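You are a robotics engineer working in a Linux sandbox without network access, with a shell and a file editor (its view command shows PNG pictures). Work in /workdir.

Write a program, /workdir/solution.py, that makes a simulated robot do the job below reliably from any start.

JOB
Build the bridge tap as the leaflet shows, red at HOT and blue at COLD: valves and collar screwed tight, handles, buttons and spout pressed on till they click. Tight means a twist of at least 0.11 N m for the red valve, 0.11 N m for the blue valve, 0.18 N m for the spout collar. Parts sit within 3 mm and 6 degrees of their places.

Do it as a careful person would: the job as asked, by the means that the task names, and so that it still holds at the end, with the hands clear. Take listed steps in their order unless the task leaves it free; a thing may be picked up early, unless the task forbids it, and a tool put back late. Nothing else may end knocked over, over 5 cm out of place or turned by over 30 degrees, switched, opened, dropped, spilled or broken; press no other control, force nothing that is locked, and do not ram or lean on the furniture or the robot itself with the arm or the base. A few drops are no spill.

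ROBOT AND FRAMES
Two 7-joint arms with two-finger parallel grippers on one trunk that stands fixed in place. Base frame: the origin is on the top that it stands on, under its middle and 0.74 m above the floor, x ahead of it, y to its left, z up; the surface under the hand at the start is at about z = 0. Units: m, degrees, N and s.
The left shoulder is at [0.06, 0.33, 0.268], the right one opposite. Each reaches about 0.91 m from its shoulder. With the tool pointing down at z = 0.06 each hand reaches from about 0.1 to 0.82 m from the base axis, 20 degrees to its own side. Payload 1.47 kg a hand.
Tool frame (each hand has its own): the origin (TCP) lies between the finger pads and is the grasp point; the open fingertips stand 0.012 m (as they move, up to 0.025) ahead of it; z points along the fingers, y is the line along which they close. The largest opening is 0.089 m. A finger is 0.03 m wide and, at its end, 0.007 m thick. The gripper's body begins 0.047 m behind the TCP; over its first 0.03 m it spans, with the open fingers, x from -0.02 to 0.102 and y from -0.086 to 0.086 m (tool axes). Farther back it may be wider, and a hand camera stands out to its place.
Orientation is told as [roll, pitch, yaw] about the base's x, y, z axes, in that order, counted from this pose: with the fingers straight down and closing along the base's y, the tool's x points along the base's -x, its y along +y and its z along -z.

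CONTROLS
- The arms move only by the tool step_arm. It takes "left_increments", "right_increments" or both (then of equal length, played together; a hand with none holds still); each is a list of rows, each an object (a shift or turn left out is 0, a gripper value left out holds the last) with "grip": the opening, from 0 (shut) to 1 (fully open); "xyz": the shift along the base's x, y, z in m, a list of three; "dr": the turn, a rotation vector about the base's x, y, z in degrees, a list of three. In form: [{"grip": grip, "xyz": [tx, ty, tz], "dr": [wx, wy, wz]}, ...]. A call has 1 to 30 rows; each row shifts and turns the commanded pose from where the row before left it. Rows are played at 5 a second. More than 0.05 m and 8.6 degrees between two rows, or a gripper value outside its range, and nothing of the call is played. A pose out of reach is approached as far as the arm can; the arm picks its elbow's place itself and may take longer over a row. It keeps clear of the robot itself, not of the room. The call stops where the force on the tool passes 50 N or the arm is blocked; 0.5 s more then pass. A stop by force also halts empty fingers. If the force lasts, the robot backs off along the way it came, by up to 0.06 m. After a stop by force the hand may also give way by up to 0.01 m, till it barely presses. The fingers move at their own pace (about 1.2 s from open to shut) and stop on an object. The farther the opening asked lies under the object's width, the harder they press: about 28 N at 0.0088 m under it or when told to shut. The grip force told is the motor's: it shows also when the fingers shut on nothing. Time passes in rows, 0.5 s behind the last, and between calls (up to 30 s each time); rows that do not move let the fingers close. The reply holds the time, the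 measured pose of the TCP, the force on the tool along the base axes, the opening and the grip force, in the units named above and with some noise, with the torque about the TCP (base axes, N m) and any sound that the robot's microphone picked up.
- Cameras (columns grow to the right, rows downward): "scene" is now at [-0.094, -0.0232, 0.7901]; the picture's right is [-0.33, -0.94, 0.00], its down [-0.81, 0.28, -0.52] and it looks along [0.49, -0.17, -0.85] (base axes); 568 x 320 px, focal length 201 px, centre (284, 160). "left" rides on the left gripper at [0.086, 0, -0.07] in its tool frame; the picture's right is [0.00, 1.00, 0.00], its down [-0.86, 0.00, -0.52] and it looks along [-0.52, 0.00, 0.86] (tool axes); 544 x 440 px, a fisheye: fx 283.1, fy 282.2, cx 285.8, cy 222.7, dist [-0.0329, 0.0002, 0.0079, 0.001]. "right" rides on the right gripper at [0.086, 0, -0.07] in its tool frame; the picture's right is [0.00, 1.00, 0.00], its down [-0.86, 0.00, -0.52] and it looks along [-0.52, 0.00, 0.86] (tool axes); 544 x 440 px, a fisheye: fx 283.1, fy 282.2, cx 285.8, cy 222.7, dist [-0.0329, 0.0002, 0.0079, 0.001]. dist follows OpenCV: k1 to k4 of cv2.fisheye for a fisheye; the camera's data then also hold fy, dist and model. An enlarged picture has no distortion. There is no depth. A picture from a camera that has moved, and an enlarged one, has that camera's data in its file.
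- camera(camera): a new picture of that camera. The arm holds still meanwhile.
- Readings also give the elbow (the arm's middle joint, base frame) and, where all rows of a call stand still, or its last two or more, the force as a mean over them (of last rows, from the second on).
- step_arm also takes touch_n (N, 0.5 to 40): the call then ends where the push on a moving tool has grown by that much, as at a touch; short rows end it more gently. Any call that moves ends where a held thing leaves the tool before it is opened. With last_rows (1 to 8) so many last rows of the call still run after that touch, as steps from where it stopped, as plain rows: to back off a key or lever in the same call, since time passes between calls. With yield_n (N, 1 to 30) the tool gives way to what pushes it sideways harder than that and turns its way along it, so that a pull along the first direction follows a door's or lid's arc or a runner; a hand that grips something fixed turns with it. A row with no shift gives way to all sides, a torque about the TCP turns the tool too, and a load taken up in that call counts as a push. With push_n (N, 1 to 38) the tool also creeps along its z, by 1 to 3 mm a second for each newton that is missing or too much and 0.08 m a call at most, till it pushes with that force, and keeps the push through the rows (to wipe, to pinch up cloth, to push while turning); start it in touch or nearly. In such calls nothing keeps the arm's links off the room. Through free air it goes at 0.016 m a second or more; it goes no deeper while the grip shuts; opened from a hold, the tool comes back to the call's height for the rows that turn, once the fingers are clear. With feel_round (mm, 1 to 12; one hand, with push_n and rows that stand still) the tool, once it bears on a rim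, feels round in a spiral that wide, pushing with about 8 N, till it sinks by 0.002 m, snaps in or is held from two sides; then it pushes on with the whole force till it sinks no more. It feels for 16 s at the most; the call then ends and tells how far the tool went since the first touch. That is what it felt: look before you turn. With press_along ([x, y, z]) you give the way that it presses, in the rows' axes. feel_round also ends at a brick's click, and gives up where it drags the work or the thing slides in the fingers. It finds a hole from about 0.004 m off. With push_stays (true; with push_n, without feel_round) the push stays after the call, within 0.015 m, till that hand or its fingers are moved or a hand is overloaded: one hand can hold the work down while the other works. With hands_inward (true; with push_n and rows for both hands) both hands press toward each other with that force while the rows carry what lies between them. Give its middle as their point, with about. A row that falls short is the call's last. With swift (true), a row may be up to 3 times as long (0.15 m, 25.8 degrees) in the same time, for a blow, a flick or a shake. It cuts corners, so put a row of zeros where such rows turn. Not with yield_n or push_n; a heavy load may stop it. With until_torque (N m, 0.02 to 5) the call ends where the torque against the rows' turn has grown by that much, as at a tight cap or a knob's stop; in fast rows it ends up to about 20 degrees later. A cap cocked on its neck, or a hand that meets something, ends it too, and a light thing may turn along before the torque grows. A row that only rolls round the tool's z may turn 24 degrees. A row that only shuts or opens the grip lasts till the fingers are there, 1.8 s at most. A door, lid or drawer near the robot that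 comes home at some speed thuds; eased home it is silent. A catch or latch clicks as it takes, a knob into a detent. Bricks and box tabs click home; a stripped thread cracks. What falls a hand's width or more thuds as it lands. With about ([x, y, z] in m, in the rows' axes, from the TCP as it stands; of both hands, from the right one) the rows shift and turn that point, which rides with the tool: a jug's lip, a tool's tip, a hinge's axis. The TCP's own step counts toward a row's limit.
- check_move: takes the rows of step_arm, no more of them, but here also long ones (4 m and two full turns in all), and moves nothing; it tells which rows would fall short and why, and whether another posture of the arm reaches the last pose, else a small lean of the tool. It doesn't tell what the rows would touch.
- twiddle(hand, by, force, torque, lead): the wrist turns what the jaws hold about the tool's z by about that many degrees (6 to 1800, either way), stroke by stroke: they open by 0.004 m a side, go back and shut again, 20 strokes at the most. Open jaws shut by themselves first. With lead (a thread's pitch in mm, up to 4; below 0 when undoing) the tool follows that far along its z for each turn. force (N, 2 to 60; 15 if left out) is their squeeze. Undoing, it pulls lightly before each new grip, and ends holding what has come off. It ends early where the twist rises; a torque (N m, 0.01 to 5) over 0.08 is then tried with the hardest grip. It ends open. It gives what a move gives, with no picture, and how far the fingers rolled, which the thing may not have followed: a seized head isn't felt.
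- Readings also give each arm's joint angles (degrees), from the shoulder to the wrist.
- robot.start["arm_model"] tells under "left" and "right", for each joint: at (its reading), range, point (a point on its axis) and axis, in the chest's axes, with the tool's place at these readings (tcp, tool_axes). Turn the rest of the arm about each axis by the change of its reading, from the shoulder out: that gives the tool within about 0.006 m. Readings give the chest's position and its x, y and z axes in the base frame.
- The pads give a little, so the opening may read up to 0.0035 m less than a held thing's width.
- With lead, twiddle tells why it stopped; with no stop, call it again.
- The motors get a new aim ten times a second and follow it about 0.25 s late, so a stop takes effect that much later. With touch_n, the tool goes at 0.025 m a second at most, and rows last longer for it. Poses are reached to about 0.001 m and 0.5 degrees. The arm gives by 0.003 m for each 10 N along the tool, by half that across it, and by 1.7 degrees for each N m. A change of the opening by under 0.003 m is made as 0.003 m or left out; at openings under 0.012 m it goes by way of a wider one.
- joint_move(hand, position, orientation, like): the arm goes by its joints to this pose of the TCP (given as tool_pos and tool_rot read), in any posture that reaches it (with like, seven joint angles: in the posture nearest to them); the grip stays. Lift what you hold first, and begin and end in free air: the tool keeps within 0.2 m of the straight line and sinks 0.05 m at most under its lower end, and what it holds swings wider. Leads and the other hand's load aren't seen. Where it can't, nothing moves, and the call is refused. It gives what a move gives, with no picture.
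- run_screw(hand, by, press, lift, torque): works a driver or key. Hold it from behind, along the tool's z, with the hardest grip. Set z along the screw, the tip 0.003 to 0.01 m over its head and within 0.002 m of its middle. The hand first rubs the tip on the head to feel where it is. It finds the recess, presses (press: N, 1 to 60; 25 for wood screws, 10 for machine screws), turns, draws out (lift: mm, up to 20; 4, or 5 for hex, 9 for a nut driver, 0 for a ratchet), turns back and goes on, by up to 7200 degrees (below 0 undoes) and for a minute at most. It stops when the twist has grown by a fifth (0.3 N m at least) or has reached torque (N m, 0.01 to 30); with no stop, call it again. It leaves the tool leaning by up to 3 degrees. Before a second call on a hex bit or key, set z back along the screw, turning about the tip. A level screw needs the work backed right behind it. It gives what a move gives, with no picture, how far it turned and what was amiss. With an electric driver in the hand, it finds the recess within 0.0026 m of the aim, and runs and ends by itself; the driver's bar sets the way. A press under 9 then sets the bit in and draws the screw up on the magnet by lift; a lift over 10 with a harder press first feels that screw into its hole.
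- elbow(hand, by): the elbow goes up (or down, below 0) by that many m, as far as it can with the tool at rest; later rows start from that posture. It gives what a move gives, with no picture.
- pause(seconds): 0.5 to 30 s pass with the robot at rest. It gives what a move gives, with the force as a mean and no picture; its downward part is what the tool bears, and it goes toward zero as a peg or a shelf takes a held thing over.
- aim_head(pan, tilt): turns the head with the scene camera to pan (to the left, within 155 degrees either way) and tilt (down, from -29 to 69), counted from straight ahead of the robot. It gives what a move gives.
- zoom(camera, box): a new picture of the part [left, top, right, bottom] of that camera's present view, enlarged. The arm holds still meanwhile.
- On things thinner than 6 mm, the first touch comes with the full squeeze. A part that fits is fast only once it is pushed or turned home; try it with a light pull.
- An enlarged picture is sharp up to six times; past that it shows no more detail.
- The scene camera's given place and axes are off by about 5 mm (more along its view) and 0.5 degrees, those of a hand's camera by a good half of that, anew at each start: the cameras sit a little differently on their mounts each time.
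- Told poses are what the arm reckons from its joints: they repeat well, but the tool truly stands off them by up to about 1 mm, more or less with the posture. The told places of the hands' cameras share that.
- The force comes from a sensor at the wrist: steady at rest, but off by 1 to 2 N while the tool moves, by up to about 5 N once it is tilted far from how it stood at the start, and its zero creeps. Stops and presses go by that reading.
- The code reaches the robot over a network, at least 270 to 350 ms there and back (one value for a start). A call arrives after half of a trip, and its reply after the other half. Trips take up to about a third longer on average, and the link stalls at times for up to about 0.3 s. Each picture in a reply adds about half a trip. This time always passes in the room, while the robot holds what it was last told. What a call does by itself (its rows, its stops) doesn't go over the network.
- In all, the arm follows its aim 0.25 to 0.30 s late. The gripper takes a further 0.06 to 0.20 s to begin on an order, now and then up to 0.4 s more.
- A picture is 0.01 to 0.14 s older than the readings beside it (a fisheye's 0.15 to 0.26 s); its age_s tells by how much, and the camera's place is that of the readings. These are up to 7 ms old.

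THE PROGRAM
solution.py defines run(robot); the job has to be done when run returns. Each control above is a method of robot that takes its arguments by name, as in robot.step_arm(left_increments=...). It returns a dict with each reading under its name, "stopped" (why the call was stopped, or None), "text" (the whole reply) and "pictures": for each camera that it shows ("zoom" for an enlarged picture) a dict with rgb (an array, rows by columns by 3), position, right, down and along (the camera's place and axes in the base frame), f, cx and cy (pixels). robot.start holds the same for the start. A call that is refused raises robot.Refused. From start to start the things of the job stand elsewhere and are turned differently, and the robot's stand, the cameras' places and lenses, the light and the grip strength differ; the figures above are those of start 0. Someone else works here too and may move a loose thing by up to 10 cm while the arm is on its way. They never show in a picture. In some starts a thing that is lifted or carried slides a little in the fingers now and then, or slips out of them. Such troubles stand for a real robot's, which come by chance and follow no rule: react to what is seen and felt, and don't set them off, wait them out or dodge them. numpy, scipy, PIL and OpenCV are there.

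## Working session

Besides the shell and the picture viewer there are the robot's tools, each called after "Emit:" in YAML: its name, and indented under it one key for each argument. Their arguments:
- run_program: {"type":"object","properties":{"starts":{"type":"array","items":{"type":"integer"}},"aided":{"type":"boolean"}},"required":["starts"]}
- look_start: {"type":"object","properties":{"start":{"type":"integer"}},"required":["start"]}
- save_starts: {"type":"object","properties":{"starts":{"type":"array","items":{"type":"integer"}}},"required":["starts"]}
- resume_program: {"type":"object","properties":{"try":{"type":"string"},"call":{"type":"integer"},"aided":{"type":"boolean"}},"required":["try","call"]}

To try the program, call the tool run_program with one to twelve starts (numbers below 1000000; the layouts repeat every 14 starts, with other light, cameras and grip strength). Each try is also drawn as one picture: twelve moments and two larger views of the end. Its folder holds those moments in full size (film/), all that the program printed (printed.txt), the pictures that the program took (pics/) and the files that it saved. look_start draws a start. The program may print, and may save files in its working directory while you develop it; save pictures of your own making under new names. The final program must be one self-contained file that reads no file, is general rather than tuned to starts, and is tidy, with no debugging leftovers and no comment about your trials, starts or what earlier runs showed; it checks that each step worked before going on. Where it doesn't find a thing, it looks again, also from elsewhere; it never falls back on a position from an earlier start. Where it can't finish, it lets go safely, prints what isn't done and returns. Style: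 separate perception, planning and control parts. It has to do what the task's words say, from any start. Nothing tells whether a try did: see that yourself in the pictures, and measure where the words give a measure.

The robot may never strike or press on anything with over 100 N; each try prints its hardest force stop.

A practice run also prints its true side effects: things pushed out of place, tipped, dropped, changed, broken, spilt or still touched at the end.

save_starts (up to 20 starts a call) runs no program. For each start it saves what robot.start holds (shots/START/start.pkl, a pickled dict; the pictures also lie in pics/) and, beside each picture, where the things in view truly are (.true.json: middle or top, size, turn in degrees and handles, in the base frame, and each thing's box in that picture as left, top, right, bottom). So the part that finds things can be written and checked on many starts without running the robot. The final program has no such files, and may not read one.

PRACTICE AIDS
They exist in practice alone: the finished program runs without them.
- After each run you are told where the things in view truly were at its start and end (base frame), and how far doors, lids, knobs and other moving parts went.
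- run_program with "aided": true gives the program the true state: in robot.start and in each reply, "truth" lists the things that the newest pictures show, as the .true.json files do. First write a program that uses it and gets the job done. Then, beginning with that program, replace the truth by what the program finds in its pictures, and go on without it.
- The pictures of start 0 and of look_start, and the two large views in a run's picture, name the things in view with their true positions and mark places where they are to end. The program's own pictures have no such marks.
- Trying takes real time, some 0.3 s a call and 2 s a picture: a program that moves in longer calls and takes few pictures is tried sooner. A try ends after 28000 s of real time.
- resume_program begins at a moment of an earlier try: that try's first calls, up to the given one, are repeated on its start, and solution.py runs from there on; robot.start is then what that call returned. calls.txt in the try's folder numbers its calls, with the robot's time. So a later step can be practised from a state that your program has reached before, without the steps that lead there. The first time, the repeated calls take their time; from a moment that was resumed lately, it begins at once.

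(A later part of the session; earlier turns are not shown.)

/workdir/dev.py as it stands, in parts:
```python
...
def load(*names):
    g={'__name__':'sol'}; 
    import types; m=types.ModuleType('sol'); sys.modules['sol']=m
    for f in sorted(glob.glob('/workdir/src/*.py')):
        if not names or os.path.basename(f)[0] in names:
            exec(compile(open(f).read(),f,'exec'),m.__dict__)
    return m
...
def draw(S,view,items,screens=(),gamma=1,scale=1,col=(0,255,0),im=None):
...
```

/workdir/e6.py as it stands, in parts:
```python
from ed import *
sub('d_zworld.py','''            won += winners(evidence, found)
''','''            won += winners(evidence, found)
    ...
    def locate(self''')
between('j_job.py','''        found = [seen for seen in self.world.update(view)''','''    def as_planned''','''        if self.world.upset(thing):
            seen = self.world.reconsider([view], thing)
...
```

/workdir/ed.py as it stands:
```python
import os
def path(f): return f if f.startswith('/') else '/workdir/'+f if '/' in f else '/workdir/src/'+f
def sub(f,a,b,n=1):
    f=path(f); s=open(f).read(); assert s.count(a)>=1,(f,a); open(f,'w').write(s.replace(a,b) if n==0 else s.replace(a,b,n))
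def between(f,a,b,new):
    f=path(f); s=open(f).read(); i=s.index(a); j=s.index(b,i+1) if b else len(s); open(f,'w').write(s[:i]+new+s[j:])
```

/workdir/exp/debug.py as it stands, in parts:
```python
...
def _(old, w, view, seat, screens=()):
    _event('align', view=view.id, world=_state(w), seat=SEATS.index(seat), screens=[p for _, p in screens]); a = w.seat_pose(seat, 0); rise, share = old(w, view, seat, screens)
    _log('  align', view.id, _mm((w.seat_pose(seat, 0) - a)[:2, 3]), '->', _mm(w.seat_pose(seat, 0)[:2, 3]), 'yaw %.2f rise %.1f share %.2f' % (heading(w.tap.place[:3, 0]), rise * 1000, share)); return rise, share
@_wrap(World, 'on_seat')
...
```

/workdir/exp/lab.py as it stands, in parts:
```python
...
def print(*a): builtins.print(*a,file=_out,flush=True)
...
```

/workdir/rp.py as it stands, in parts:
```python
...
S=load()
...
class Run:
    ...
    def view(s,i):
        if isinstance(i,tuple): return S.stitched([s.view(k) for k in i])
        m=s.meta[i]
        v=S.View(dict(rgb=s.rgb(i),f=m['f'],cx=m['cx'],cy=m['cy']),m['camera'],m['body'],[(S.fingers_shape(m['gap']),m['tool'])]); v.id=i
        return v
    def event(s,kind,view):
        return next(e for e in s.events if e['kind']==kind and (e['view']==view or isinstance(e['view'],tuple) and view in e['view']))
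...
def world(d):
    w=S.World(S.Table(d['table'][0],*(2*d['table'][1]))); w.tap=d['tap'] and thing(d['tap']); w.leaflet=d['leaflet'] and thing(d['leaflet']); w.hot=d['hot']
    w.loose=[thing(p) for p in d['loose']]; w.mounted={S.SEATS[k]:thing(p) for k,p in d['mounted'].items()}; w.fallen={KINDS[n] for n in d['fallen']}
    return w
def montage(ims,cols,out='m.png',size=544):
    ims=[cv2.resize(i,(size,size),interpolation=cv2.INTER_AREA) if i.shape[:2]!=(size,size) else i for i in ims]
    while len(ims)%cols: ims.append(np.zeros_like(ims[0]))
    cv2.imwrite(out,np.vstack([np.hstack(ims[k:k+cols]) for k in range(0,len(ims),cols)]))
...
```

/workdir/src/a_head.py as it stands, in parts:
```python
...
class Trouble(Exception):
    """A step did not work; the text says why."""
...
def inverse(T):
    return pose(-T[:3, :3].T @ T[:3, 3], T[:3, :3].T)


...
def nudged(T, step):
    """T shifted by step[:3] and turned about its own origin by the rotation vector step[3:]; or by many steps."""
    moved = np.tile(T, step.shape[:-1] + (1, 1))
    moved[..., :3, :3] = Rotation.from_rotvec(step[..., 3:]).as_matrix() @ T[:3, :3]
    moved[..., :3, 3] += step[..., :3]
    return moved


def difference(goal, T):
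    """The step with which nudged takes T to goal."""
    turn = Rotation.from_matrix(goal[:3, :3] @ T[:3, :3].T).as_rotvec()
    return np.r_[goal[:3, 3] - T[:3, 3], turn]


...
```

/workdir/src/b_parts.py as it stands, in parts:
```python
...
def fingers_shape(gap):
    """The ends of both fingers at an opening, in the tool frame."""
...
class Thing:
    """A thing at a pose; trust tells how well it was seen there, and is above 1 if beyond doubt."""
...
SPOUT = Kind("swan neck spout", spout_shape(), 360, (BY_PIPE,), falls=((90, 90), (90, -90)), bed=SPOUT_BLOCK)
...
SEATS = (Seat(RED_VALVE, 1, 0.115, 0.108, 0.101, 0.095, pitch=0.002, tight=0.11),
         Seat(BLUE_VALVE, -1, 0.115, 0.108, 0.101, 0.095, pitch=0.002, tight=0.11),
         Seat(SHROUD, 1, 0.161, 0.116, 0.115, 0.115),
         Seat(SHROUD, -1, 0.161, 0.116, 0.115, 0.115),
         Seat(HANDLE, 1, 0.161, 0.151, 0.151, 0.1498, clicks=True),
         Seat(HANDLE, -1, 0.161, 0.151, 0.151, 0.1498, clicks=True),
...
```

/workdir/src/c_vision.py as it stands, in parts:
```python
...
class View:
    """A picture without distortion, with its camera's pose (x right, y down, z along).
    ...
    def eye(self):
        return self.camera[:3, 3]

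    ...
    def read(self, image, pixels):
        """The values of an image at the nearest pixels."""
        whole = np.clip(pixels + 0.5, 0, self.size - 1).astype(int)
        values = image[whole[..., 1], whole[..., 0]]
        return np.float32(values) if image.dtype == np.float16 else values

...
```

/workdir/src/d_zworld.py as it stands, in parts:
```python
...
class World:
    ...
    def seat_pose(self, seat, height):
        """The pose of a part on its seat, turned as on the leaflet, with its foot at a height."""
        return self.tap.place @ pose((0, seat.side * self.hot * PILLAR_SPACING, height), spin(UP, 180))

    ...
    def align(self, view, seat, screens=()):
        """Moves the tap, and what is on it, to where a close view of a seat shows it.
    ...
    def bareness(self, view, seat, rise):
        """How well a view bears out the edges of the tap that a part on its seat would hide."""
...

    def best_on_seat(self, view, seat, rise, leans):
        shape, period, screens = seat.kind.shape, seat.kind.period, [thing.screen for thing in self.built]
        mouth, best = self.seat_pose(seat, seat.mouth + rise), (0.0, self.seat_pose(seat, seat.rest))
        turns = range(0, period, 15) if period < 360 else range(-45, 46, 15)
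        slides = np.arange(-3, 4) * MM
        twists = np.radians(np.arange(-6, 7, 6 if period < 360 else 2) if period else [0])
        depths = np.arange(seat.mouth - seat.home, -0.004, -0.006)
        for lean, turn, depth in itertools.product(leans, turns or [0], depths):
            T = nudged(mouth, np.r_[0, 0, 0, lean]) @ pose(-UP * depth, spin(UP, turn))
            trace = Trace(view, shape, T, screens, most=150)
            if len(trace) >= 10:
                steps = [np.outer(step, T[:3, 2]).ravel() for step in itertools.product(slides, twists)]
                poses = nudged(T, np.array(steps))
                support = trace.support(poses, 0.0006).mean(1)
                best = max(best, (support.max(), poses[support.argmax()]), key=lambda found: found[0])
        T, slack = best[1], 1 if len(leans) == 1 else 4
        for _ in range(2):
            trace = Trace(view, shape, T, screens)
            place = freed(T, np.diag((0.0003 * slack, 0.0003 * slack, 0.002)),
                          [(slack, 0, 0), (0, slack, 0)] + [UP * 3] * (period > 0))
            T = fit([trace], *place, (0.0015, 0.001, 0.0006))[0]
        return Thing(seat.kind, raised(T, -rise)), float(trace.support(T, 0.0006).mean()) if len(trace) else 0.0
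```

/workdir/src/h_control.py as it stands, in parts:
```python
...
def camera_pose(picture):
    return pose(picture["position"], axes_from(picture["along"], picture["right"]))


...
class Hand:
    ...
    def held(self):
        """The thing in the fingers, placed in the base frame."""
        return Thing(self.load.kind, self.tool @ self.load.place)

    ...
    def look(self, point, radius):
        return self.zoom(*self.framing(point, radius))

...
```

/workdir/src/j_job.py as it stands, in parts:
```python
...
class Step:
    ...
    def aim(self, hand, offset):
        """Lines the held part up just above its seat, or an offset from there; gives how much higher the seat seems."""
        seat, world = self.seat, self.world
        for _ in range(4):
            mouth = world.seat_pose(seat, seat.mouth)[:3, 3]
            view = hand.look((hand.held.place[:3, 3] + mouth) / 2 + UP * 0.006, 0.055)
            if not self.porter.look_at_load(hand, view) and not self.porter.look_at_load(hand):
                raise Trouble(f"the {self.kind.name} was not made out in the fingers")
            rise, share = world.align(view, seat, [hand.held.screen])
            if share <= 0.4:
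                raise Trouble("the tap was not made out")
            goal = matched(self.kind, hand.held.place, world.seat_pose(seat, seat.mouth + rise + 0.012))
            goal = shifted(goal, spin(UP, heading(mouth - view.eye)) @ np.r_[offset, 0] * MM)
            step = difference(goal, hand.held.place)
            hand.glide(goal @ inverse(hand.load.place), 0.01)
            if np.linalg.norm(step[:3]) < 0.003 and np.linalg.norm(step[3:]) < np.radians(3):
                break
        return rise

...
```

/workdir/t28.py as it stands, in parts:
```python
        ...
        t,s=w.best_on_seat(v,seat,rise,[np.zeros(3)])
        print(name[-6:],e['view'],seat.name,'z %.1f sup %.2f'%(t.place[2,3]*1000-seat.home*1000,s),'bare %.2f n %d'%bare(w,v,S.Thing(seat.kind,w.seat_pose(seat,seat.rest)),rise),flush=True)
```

```bash
cd /workdir && export OMP_NUM_THREADS=1 OPENBLAS_NUM_THREADS=1 && cat runs/036_start63/pics/828_zoom.json | head -c 700; echo; cat > t50.py <<'E'
from rp import *
import json,time
r=Run('037_start63'); e=r.event('on_seat',102); m=r.meta[102]
def told(f):
    j=json.load(open(f)); return j, S.camera_pose(j)
j0,c0=told(r.pics[101].replace('.png','.json'))
corr=S.inverse(c0)@m['camera']; mount=S.inverse(m['tool'])@m['camera']
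ims=[]
for i in (824,828,835,839,845,849,860,870,881,893):
    j,c=told(f'runs/036_start63/pics/{i}_zoom.json'); cam=c@corr; tool=cam@S.inverse(mount)
    rgb=np.array(Image.open(f'runs/036_start63/pics/{i}_zoom.png').convert('RGB'))
    v=S.View(dict(rgb=rgb,f=j['f'],cx=j['cx'],cy=j['cy']),cam,m['body'][:1]*0+9*np.array([1,1,1,0]),[(S.fingers_shape(0.0 if i not in(824,835,845) else 0.05),tool)])
    w=world(e['world']); seat=S.SEATS[10]
    rise,share=w.align(v,seat,[S.Thing(S.SPOUT,w.seat_pose(seat,seat.rest)).screen])
    t,s=w.best_on_seat(v,seat,rise,[np.zeros(3)]); d=S.difference(t.place,w.seat_pose(seat,seat.home))
    print(i,'rise %.1f share %.2f'%(rise*1000,share),np.round(w.seat_pose(seat,0)[:2,3]*1000,1),'support %.2f'%s,np.round(d[:3]*1000,1),np.round(np.degrees(d[3:]),1),'bare %.2f'%w.bareness(v,seat,rise))
    im=draw(S,v,[],gamma=0.8); draw(S,v,[t.screen],[x.screen for x in w.built],col=(255,0,255),im=im); ims.append(im)
montage(ims[:6],3)
E
python3 t50.py
```

```text
{"position": [0.2138, -0.1657, 0.4217], "right": [0.907, -0.0038, -0.421], "down": [0.2147, -0.8558, 0.4706], "along": [-0.362, -0.5173, -0.7754], "f": 454.3, "cx": 83.4, "cy": 392.2, "age_s": 0.227}
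824 rise -0.7 share 0.66 [ 229.8 -251. ] support 0.67 [-0.  -0.1  1. ] [-0.6 -0.1  0.2] bare 0.15
828 rise -1.1 share 0.67 [ 229.7 -251.1] support 0.38 [-0.  -0.1  0.9] [ 0.2 -0.8 -0.4] bare 0.09
835 rise -0.9 share 0.70 [ 230.3 -250.1] support 0.30 [ 0.  -0.   0.8] [ 0.1  0.1 -1.6] bare 0.08
839 rise -0.9 share 0.65 [ 230.  -250.9] support 0.34 [-0.1 -0.   3.5] [-0.2 -0.5 -0. ] bare 0.09
845 rise -0.8 share 0.68 [ 230.1 -250. ] support 0.36 [ 0.  -0.   3.2] [-0.  -0.3  0.1] bare 0.08
849 rise -1.0 share 0.65 [ 229.9 -251.3] support 0.37 [-0.  -0.   1.2] [ 0.1 -0.7 -0.5] bare 0.08
860 rise -1.0 share 0.64 [ 229.7 -251. ] support 0.36 [-0.  -0.   1.3] [-0.  -0.2 -0.7] bare 0.09
870 rise -1.0 share 0.65 [ 229.8 -251.1] support 0.35 [-0.1 -0.   3.2] [-0.2 -0.5 -0.1] bare 0.09
881 rise -1.0 share 0.64 [ 229.6 -250.9] support 0.35 [-0.  -0.   2.9] [ 0.  -0.5 -0.4] bare 0.09
893 rise -0.9 share 0.64 [ 229.8 -251.1] support 0.59 [ 0.  -0.  -0.2] [0.  0.1 1.1] bare 0.06
```

View /workdir/m.png

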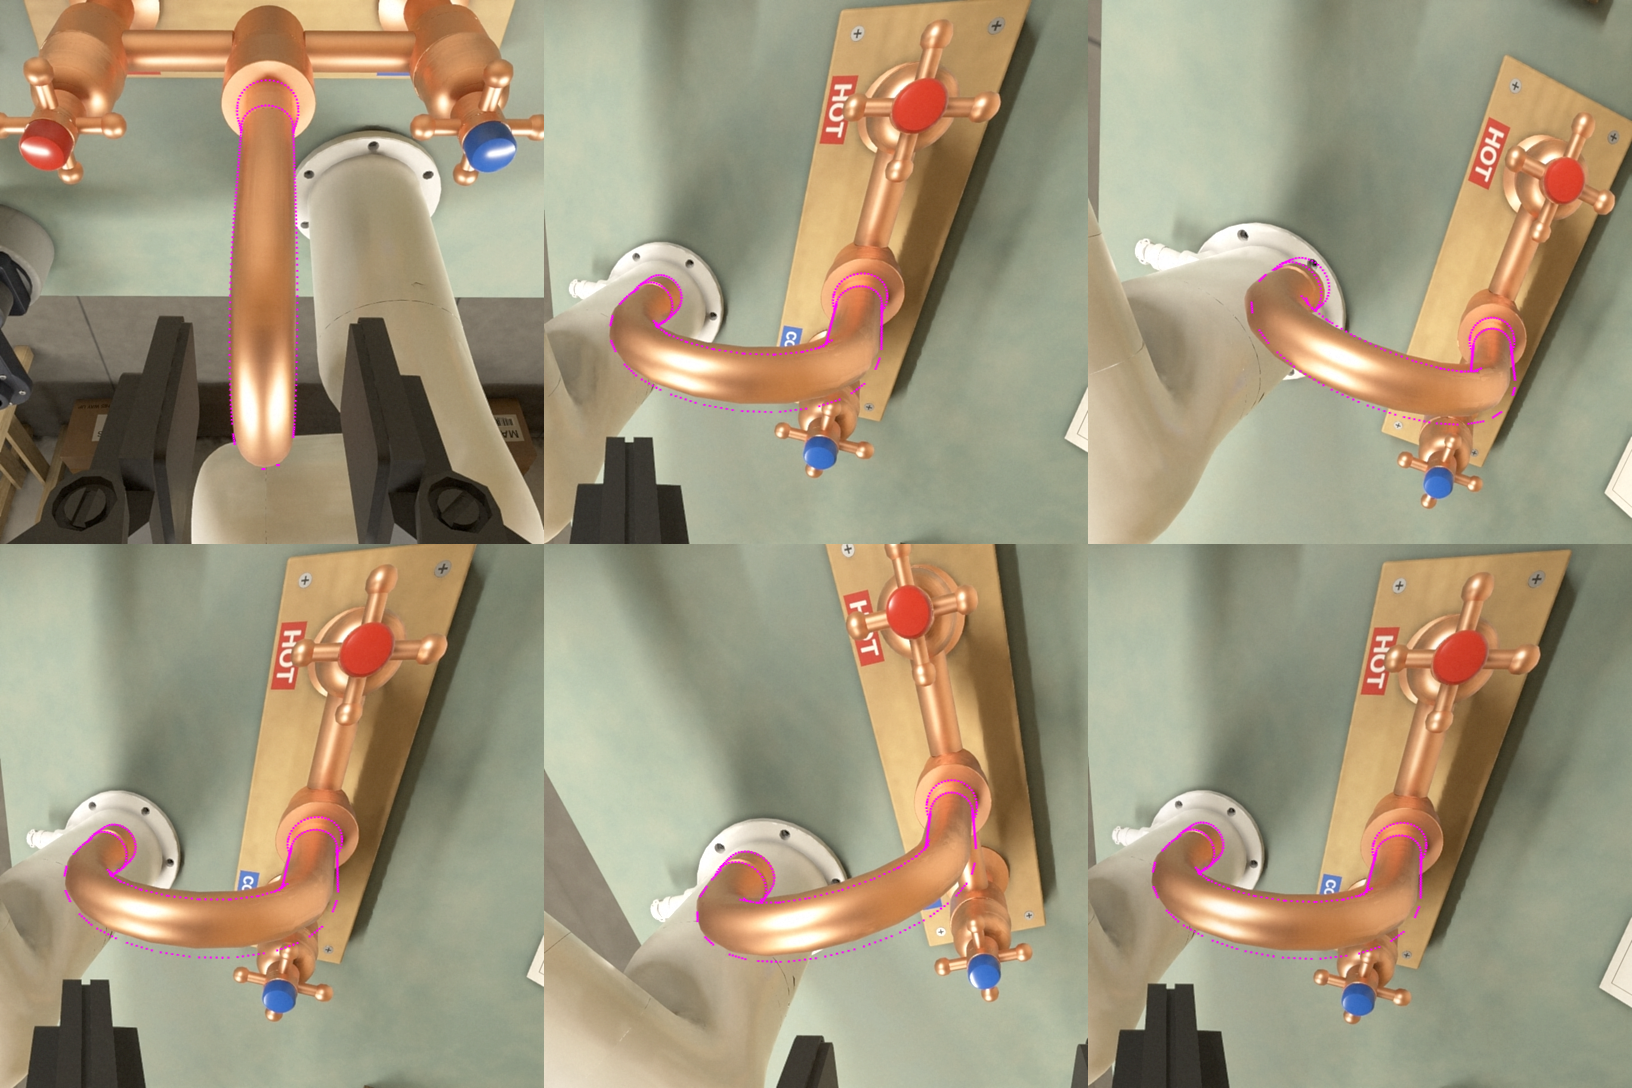

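```bash
cd /workdir && export OMP_NUM_THREADS=1 OPENBLAS_NUM_THREADS=1 && cat dev.py | head -30; python3 - <<'E'
from ed import *
sub('d_zworld.py','''        depths = np.arange(seat.mouth - seat.home, -0.004, -0.006)
''','''        depths = np.arange(seat.mouth - seat.home, -0.004, -0.006)
        sways = np.radians([-1, 0, 1] if seat.kind is SPOUT and len(leans) == 1 else [0])
        steps = np.array(list(itertools.product([0], [0], slides, sways, sways, twists)))
''')
sub('d_zworld.py','''                steps = [np.outer(step, T[:3, 2]).ravel() for step in itertools.product(slides, twists)]
                poses = nudged(T, np.array(steps))
''','''                poses = T @ nudged(np.eye(4), steps)
''')
E
sed -n '/^def nudged/,/^def /p' src/a_head.py; ./mk.sh; time python3 t50.py
```

```text
import glob,pickle,numpy as np,cv2,sys,os
def load(*names):
    g={'__name__':'sol'}; 
    import types; m=types.ModuleType('sol'); sys.modules['sol']=m
    for f in sorted(glob.glob('/workdir/src/*.py')):
        if not names or os.path.basename(f)[0] in names:
            exec(compile(open(f).read(),f,'exec'),m.__dict__)
    return m
def told(p):
    T=np.eye(4);R=np.column_stack([p['right'],p['down'],p['along']]);u,_,v=np.linalg.svd(R);T[:3,:3]=u@v;T[:3,3]=p['position'];return T
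from scipy.spatial.transform import Rotation as Rot
def tool(st,h):
    T=np.eye(4);T[:3,:3]=Rot.from_euler('xyz',st[h+'_tool_rot'],degrees=True).as_matrix()@np.diag([-1.,1,-1]);T[:3,3]=st[h+'_tool_pos'];return T
def draw(S,view,items,screens=(),gamma=1,scale=1,col=(0,255,0),im=None):
    if im is None:
        im=(255*np.clip(view.rgb[...,::-1]/255.,0,1)**gamma).astype(np.uint8).copy()
        if scale!=1: im=cv2.resize(im,None,fx=scale,fy=scale,interpolation=cv2.INTER_CUBIC)
    for it in items:
        px=it if isinstance(it,np.ndarray) else S.Trace(view,it[0],it[1],screens,most=1500).pixels(it[1])
        for u in px: cv2.circle(im,tuple((((u+0.5)*scale-0.5)*16).astype(int)),8,col,-1,cv2.LINE_AA,4)
    return im
def nudged(T, step):
    """T shifted by step[:3] and turned about its own origin by the rotation vector step[3:]; or by many steps."""
    moved = np.tile(T, step.shape[:-1] + (1, 1))
    moved[..., :3, :3] = Rotation.from_rotvec(step[..., 3:]).as_matrix() @ T[:3, :3]
    moved[..., :3, 3] += step[..., :3]
    return moved


def difference(goal, T):
824 rise -0.7 share 0.66 [ 229.8 -251. ] support 0.71 [-0.  -0.2  1.9] [-0.8 -1.8  0.7] bare 0.15
828 rise -1.1 share 0.67 [ 229.7 -251.1] support 0.54 [-0. -0.  1.] [-1.  -1.4  1.4] bare 0.09
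835 rise -0.9 share 0.70 [ 230.3 -250.1] support 0.51 [-0.  -0.   0.7] [-0.8 -1.5  1.2] bare 0.08
839 rise -0.9 share 0.65 [ 230.  -250.9] support 0.54 [-0.  -0.   1.1] [-1.  -1.3  1.4] bare 0.09
845 rise -0.8 share 0.68 [ 230.1 -250. ] support 0.60 [ 0.  -0.1  1.3] [-0.9 -1.2  1.4] bare 0.08
849 rise -1.0 share 0.65 [ 229.9 -251.3] support 0.53 [-0.  -0.   0.9] [-1.  -1.4  1.4] bare 0.08
860 rise -1.0 share 0.64 [ 229.7 -251. ] support 0.54 [-0. -0.  1.] [-1.  -1.4  1.4] bare 0.09
870 rise -1.0 share 0.65 [ 229.8 -251.1] support 0.54 [-0. -0.  1.] [-1.  -1.3  1.4] bare 0.09
881 rise -1.0 share 0.64 [ 229.6 -250.9] support 0.53 [-0.1 -0.   0.9] [-1.  -1.4  1.4] bare 0.09
893 rise -0.9 share 0.64 [ 229.8 -251.1] support 0.59 [ 0.  -0.  -0.2] [0.  0.1 1.1] bare 0.06
real	0m18.979s
user	0m18.668s
sys	0m0.210s
```

```bash
cd /workdir && export OMP_NUM_THREADS=1 OPENBLAS_NUM_THREADS=1 && python3 - <<'E'
from ed import *
sub('d_zworld.py','np.radians([-1, 0, 1] if seat.kind is SPOUT and len(leans) == 1 else [0])','np.radians(np.linspace(-2, 2, 5) if seat.kind is SPOUT and len(leans) == 1 else [0])')
E
cat > t51.py <<'E'
from rp import *
import time
for d in sorted(glob.glob('runs/0[23]*_start*')):
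    if int(d[5:8])<27 or not os.path.exists(d+'/log.pkl'): continue
    r=Run(d[5:]); log=open(d+'/out.txt').read()
    for e in r.events:
        if e['kind']=='on_seat' and e['seat']==10:
            try: v=r.view(e['view'])
            except Exception as x: print(d,'skip'); break
            w=world(e['world']); seat=S.SEATS[10]; t0=time.time()
            t,s=w.best_on_seat(v,seat,e['rise'],[np.zeros(3)]); dd=S.difference(t.place,w.seat_pose(seat,seat.home))
            old=re.search(r'on_seat %d (.*)'%e['view'],log).group(1)
            print(d[5:],e['view'],'%.2f'%s,np.round(dd[2]*1000,1),np.round(np.degrees(dd[3:]),1),'%.0fs'%(time.time()-t0),'| old',old,flush=True)
E
ls -d runs/0[23]*_start* | wc -l; timeout 550 python3 t51.py 2>&1 | cut -c1-150
```

```text
86
030_start30 119 0.22 20.8 [ 2.2 -2.2 -5.7] 3s | old None 0.17 0.71
030_start30 121 0.22 20.7 [ 2.8 -0.9 51.1] 3s | old None 0.20 0.72
030_start30 127 0.66 0.0 [  0.1  -2.1 -32.1] 3s | old [-0.0 -0.0 -0.3][-0.3 -0.5 -5.7] 0.62 0.20
030_start30 128 0.69 3.0 [-1.  -0.9 -4.9] 4s | old [-0.0 -0.0 -2.0][-0.2 -0.4 -18.7] 0.48 0.15 0.52
030_start30 129 0.51 6.3 [-1.9 -1.2 -2.6] 4s | old [-0.1 0.1 2.6][0.2 -0.4 -10.8] 0.35 0.09 0.29
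030_start30 130 0.52 7.0 [-1.9 -1.  -2.6] 4s | old [-0.1 0.1 2.7][-0.1 0.0 -10.8] 0.34 0.08 0.33
030_start30 131 0.64 3.0 [-1.  -1.1 -5.2] 4s | old [-0.0 -0.0 -0.7][0.1 -0.0 -8.9] 0.42 0.10 0.38
030_start32 124 0.69 -2.4 [  0.6  -1.7 -17.1] 4s | old [-0.0 -0.0 -2.1][0.2 -0.4 6.0] 0.64 0.13
030_start33 163 0.68 -2.2 [ 0.  -1.5  8.9] 3s | old [0.0 -0.0 -0.3][0.0 -0.2 3.7] 0.63 0.13
030_start34 115 0.67 -0.7 [-0.1 -0.7 -0.1] 3s | old [-0.0 -0.1 0.0][-0.0 -0.2 -44.9] 0.67 0.12
030_start35 102 0.25 21.3 [-1.2 -2.8 41.3] 3s | old None 0.23 0.72
030_start35 108 0.69 -2.8 [-0.3 -2.1 28. ] 3s | old [0.0 0.0 -0.1][0.0 -0.1 2.0] 0.65 0.19
030_start36 186 0.75 -1.3 [  1.2  -0.2 -38.9] 4s | old [-0.1 0.1 -0.4][0.6 -0.2 2.9] 0.74 0.17
030_start38 116 0.62 -0.2 [-1.1 -2.3 49.1] 3s | old [0.0 0.0 2.1][0.1 -0.2 50.8] 0.59 0.17
030_start38 117 0.71 -0.6 [ 0.1 -1.9 -0.3] 4s | old [-0.0 -0.0 -3.0][-0.1 -0.6 1.6] 0.64 0.12
030_start38 118 0.71 -1.1 [ 0.  -1.9  0.8] 4s | old [-0.1 0.0 -2.9][0.1 -0.8 5.8] 0.70 0.17
030_start38 119 0.70 0.6 [ 0.1 -2.  -0.4] 3s | old [-0.1 -0.0 -2.8][0.1 -1.6 -0.3] 0.76 0.12
030_start38 120 0.72 0.5 [-0.   0.1 -2. ] 3s | old [0.0 0.0 0.5][-0.0 0.1 -2.0] 0.72 0.12
030_start39 129 0.68 -0.7 [  0.4  -1.  -51.1] 4s | old [-0.0 -0.0 -0.0][-0.2 -0.3 39.3] 0.68 0.18
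030_start41 119 0.68 -2.3 [-0.2 -2.  -0.1] 3s | old [-0.0 -0.0 -1.3][-0.0 -0.1 43.0] 0.63 0.13
031_start30 108 0.74 1.2 [-0.1 -1.9 -1.9] 4s | old [-0.1 -0.0 1.3][-0.0 -1.0 -2.0] 0.73 0.13
031_start30 109 0.56 1.1 [-0.3 -1.6 -1.6] 5s | old [-0.0 0.0 3.3][-0.6 -0.7 -2.1] 0.47 0.07 0.29
031_start30 110 0.57 0.2 [-0.2  0.1 -1.9] 5s | old [0.1 -0.0 0.2][-0.2 0.1 -1.9] 0.57 0.07
031_start31 111 0.73 0.3 [ 0.4 -0.3 -2.4] 4s | old [-0.0 0.0 0.3][0.4 -0.3 -2.4] 0.73 0.11
031_start37 125 0.18 21.2 [-0.9 -0.7 32. ] 7s | old None 0.17 0.65
031_start37 172 0.20 20.5 [  1.2  -2.6 -49.1] 6s | old None 0.18 0.69
031_start37 248 0.17 21.1 [-1.4 -2.5 28.3] 7s | old None 0.15 0.70
031_start37 297 0.21 -3.1 [ 2.6 -0.5 50.5] 4s | old None 0.17 0.76
031_start37 345 0.21 20.9 [  1.4  -2.6 -51.2] 7s | old None 0.17 0.68
031_start37 440 0.21 21.4 [ 2.4 -1.8 28.5] 7s | old None 0.18 0.65
031_start37 487 0.20 21.4 [  1.4  -2.4 -51.1] 4s | old None 0.18 0.68
031_start37 534 0.21 21.3 [ -1.4  -0.7 -46.8] 5s | old None 0.18 0.73
031_start40 112 0.74 0.3 [-0.  -0.6 -0.3] 4s | old [-0.0 0.0 0.4][-0.0 -0.1 -0.3] 0.76 0.15
031_start48 97 0.71 1.1 [-0.  -0.4 -0.5] 4s | old [0.0 -0.0 1.3][-0.1 0.2 -0.3] 0.71 0.08
031_start52 94 0.69 0.3 [-0.1  0.5  0.3] 6s | old [-0.0 0.0 0.4][-0.1 0.2 0.3] 0.69 0.09
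032_start1 215 0.19 21.5 [-2.   1.8 -5.7] 6s | old None 0.17 0.72
032_start1 263 0.20 -3.2 [ -0.7  -2.2 -51.3] 6s | old None 0.16 0.62
032_start1 274 0.17 22.4 [  0.6  -1.3 -51.3] 4s | old None 0.15 0.62
032_start1 285 0.17 21.6 [ -1.6   1.6 -50.7] 4s | old None 0.13 0.63
032_start1 296 0.22 -1.1 [  1.   -2.6 -50.6] 4s | old None 0.15 0.61
032_start1 307 0.21 20.5 [ -2.2   0.2 -50.9] 4s | old None 0.17 0.73
032_start1 318 0.20 20.7 [ -2.    0.6 -51. ] 5s | old None 0.08 0.74
032_start1 329 0.17 -2.5 [ 2.   1.3 49.8] 3s | old None 0.14 0.65
032_start1 341 0.59 0.2 [0.2 0.  1.4] 6s | old [-0.0 -0.0 0.2][0.2 0.0 1.4] 0.59 0.10
032_start3 216 0.17 21.2 [ -0.8   2.2 -50.9] 4s | old None 0.16 0.71
032_start3 228 0.17 21.3 [-0.8  0.2 51.7] 4s | old None 0.17 0.65
032_start3 239 0.18 22.4 [-1.9 -1.3 48.4] 4s | old None 0.15 0.71
032_start3 255 0.58 0.8 [ 1.3 -1.3 -1.8] 4s | old [3.9 -0.5 3.5][0.8 -5.1 -1.9] 0.43 0.13 0.54
032_start3 256 0.54 1.1 [ 1.1 -1.1 -1.6] 4s | old [0.0 -0.1 3.0][0.8 -0.3 -1.4] 0.48 0.06 0.30
032_start3 257 0.53 -0.0 [ 0.1  0.3 -1.6] 4s | old [-0.0 0.0 -0.0][0.1 0.3 -1.6] 0.53 0.05
033_start1 122 0.58 0.1 [0.5 0.1 6.1] 4s | old [0.0 -0.0 0.2][0.1 0.1 6.5] 0.58 0.10
033_start1 123 0.67 0.1 [0.1 0.1 7.1] 4s | old [-0.0 0.0 0.1][0.1 0.2 7.1] 0.68 0.12
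033_start1 124 0.66 -1.3 [ 0.2 -0.1  6.9] 3s | old [0.0 -0.1 0.4][-0.0 0.2 7.0] 0.65 0.09
033_start1 125 0.71 0.1 [ 0.1 -0.4  7. ] 3s | old [-0.1 0.0 0.0][0.1 -0.2 6.9] 0.71 0.13
033_start1 126 0.65 -1.2 [ 0.2 -0.1  6.8] 3s | old [0.0 -0.1 0.8][-0.0 0.3 6.9] 0.65 0.10
033_start1 127 0.68 0.2 [ 0.1 -0.3  6.9] 4s | old [-0.1 -0.0 0.2][0.1 -0.2 6.9] 0.68 0.11
033_start1 128 0.73 0.9 [0.1 0.1 6.8] 3s | old [-0.0 -0.1 -0.5][0.1 -0.3 8.9] 0.56 0.14
033_start1 129 0.70 0.1 [ 0.1 -0.2  6.9] 3s | old [-0.1 -0.0 0.0][0.1 -0.1 6.9] 0.70 0.12
033_start1 130 0.72 -1.3 [ 0.1 -0.6  6.9] 3s | old [-0.1 0.0 -2.8][0.1 -0.3 6.3] 0.65 0.12
033_start1 131 0.70 0.3 [ 0.1 -0.4  6.9] 3s | old [-0.0 -0.1 0.3][0.1 -0.3 6.9] 0.70 0.12
033_start1 132 0.77 -0.8 [ 0.1 -0.3  6.9] 3s | old [-0.1 -0.0 -0.8][0.1 -0.3 6.9] 0.77 0.15
033_start1 133 0.71 0.1 [ 0.1 -0.3  6.9] 3s | old [-0.0 0.0 0.3][0.1 -0.1 6.9] 0.68 0.13
033_start1 134 0.72 -0.6 [ 0.1 -0.4  7. ] 4s | old [-0.1 -0.0 -1.6][0.1 -0.2 6.7] 0.70 0.13
033_start1 135 0.71 0.1 [ 0.1 -0.4  6.9] 3s | old [-0.1 0.0 -0.2][0.1 -0.2 6.7] 0.70 0.11
033_start1 136 0.78 -0.8 [ 0.1 -0.3  6.9] 4s | old [-0.1 -0.1 -0.8][0.1 -0.3 6.9] 0.78 0.15
033_start1 137 0.68 0.3 [ 0.1 -0.3  6.9] 3s | old [-0.1 -0.0 -0.4][0.1 -0.2 6.9] 0.71 0.13
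033_start3 127 0.65 1.7 [ 0.8 -1.   5.8] 5s | old [0.0 0.0 1.0][0.6 -1.0 7.0] 0.59 0.13
033_start3 128 0.54 1.2 [ 0.7 -1.   5.8] 4s | old [0.0 0.0 1.6][0.7 -0.8 5.8] 0.53 0.09
033_start3 129 0.53 -0.4 [0.1 0.2 6. ] 4s | old [-0.0 0.0 -0.4][0.1 0.2 6.0] 0.53 0.10
033_start3 130 0.76 0.1 [ 0.1 -0.1  6.3] 3s | old [0.0 -0.0 0.1][0.1 -0.1 6.3] 0.76 0.10
033_start3 131 0.77 -0.8 [ 0.1 -0.1  6.1] 4s | old [-0.0 -0.0 -0.8][0.1 -0.1 6.1] 0.77 0.11
033_start3 132 0.77 0.1 [0.1 0.  6.1] 3s | old [0.0 0.0 0.1][0.1 0.0 6.1] 0.77 0.11
033_start3 133 0.77 -0.6 [ 0.1 -0.1  6.2] 3s | old [0.0 -0.0 -0.6][0.1 -0.1 6.2] 0.77 0.11
033_start3 134 0.77 -0.0 [ 0.1 -0.1  6.2] 3s | old [0.0 0.0 -0.0][0.1 -0.1 6.2] 0.77 0.11
033_start3 135 0.72 -0.2 [0.  0.2 6.1] 4s | old [-0.1 0.0 -0.2][0.0 0.2 6.1] 0.72 0.12
033_start3 136 0.76 -0.1 [ 0.1 -0.   6.3] 4s | old [0.0 0.0 -0.1][0.1 -0.0 6.3] 0.76 0.11
033_start3 137 0.73 -0.3 [-0.   0.2  6.1] 4s | old [-0.1 0.0 -0.3][-0.0 0.2 6.1] 0.73 0.12
033_start3 138 0.76 0.0 [ 0.1 -0.   6.2] 4s | old [-0.0 0.0 0.0][0.1 -0.0 6.2] 0.76 0.11
033_start3 139 0.72 -0.3 [0.  0.2 6.1] 4s | old [-0.1 0.0 -0.3][0.0 0.2 6.1] 0.72 0.11
033_start3 140 0.76 -0.0 [ 0.1 -0.1  6.3] 3s | old [0.0 -0.0 -0.0][0.1 -0.1 6.3] 0.76 0.11
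033_start3 141 0.72 -0.2 [-0.  -0.1  6.1] 3s | old [0.1 -0.1 -0.2][-0.0 -0.1 6.1] 0.72 0.11
033_start3 142 0.77 0.0 [0.1 0.  6.2] 3s | old [-0.0 0.0 0.0][0.1 0.0 6.2] 0.77 0.11
033_start3 143 0.77 -0.7 [ 0.1 -0.1  6.1] 3s | old [-0.0 -0.0 -0.7][0.1 -0.1 6.1] 0.77 0.12
033_start3 144 0.76 -0.1 [ 0.1 -0.   6.3] 3s | old [0.0 0.0 -0.1][0.1 -0.0 6.3] 0.76 0.11
034_start1 1 0.64 -1.0 [0.2 0.2 6.7] 4s | old [-0.0 -0.0 0.8][-0.2 0.2 7.0] 0.62 0.09
034_start1 5 0.71 0.4 [0.  0.4 0.2] 3s | old [0.0 -0.1 0.4][0.0 0.4 0.2] 0.71 0.13
037_start62 99 0.77 0.2 [-0.1 -0.  -2.3] 3s | old [-0.0 -0.1 0.3][-0.1 0.3 -2.3] 0.76 0.13
037_start63 101 0.72 2.1 [-0.4 -1.5 -0.8] 3s | old [-0.0 -0.1 2.2][-0.3 -0.8 -0.9] 0.72 0.16
037_start63 102 0.57 0.9 [-0.3 -0.6 -0.5] 4s | old [-0.0 -0.0 0.8][-0.3 -0.5 -0.5] 0.57 0.07
037_start63 103 0.59 -0.1 [-0.   0.2 -0.5] 3s | old [0.0 -0.0 -0.1][-0.0 0.2 -0.5] 0.59 0.06
037_start66 94 0.71 0.5 [ 0.   0.1 -0.2] 3s | old [-0.0 -0.0 0.5][0.0 0.1 -0.2] 0.71 0.12
```

```bash
cd /workdir && export OMP_NUM_THREADS=1 OPENBLAS_NUM_THREADS=1 && python3 rp.py 037_start66 92 93 94 037_start62 97 98 037_start63 99; for d in runs/03[0-7]_start*; do [ -f $d/out.txt ] && awk -v d=$d '/=====/{s=$3" "$4" "$5" "$6" "$7} /align/{if ($NF<0.5) print d, s, $3, $NF}' $d/out.txt; done | cut -c6-100 | awk '{printf "%s; ", $0}' | fold -w 4000
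```

```text
030_start32 blue index button at COLD 97 0.49; 030_start32 blue index button at COLD 101 0.49; 031_start37 red valve at HOT call 26 0.49; 031_start37 spout collar call 724 [622, 108 0.49; 033_start1 red valve at HOT call 20 0.49; 033_start3 cross handle at HOT call 60 0.48; 037_start62 blue index button at COLD 77 0.47; 037_start62 swan neck spout call 690 97 0.49; 037_start62 swan neck spout call 690 98 0.48; 037_start66 valve shroud at COLD call 44 0.46; 037_start66 swan neck spout call 593 92 0.42; 
```

View /workdir/m.png

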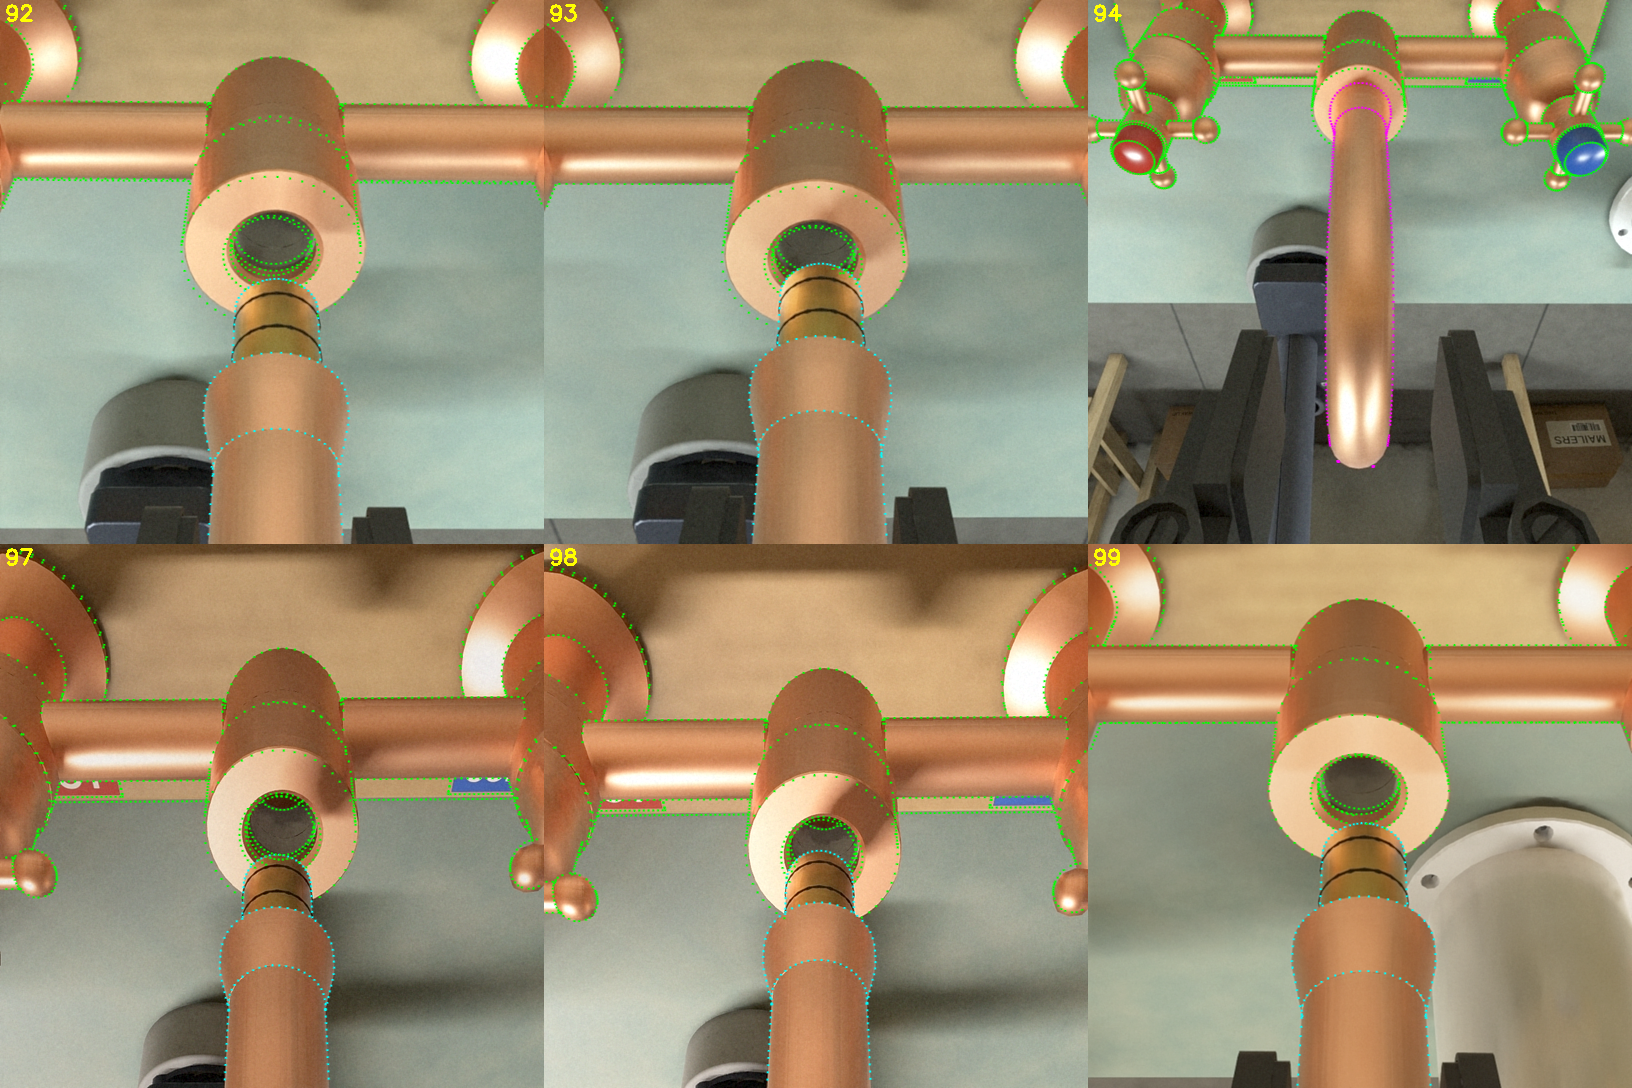

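```bash
cd /workdir && python3 - <<'E'
from ed import *
sub('j_job.py','''            if share <= 0.4:
                raise Trouble("the tap was not made out")
''','''            if share <= 0.4:
                rise, share = world.align(hand.look(mouth, 0.11), seat, [hand.held.screen])
            if share <= 0.4:
                raise Trouble("the tap was not made out")
''')
sub('d_zworld.py','''    def best_on_seat(self, view, seat, rise, leans):
''','''    def best_on_seat(self, view, seat, rise, leans):
        """The pose on a seat, near one of these leans, that a view bears out best, and how well it does."""
''')
E
./mk.sh exp/debug.py; sed -n '/def best_on_seat/,/return Thing/p' src/d_zworld.py
```

```text
    def best_on_seat(self, view, seat, rise, leans):
        """The pose on a seat, near one of these leans, that a view bears out best, and how well it does."""
        shape, period, screens = seat.kind.shape, seat.kind.period, [thing.screen for thing in self.built]
        mouth, best = self.seat_pose(seat, seat.mouth + rise), (0.0, self.seat_pose(seat, seat.rest))
        turns = range(0, period, 15) if period < 360 else range(-45, 46, 15)
        slides = np.arange(-3, 4) * MM
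        twists = np.radians(np.arange(-6, 7, 6 if period < 360 else 2) if period else [0])
        depths = np.arange(seat.mouth - seat.home, -0.004, -0.006)
        sways = np.radians(np.linspace(-2, 2, 5) if seat.kind is SPOUT and len(leans) == 1 else [0])
        steps = np.array(list(itertools.product([0], [0], slides, sways, sways, twists)))
        for lean, turn, depth in itertools.product(leans, turns or [0], depths):
            T = nudged(mouth, np.r_[0, 0, 0, lean]) @ pose(-UP * depth, spin(UP, turn))
            trace = Trace(view, shape, T, screens, most=150)
            if len(trace) >= 10:
                poses = T @ nudged(np.eye(4), steps)
                support = trace.support(poses, 0.0006).mean(1)
                best = max(best, (support.max(), poses[support.argmax()]), key=lambda found: found[0])
        T, slack = best[1], 1 if len(leans) == 1 else 4
        for _ in range(2):
            trace = Trace(view, shape, T, screens)
            place = freed(T, np.diag((0.0003 * slack, 0.0003 * slack, 0.002)),
                          [(slack, 0, 0), (0, slack, 0)] + [UP * 3] * (period > 0))
            T = fit([trace], *place, (0.0015, 0.001, 0.0006))[0]
        return Thing(seat.kind, raised(T, -rise)), float(trace.support(T, 0.0006).mean()) if len(trace) else 0.0
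```

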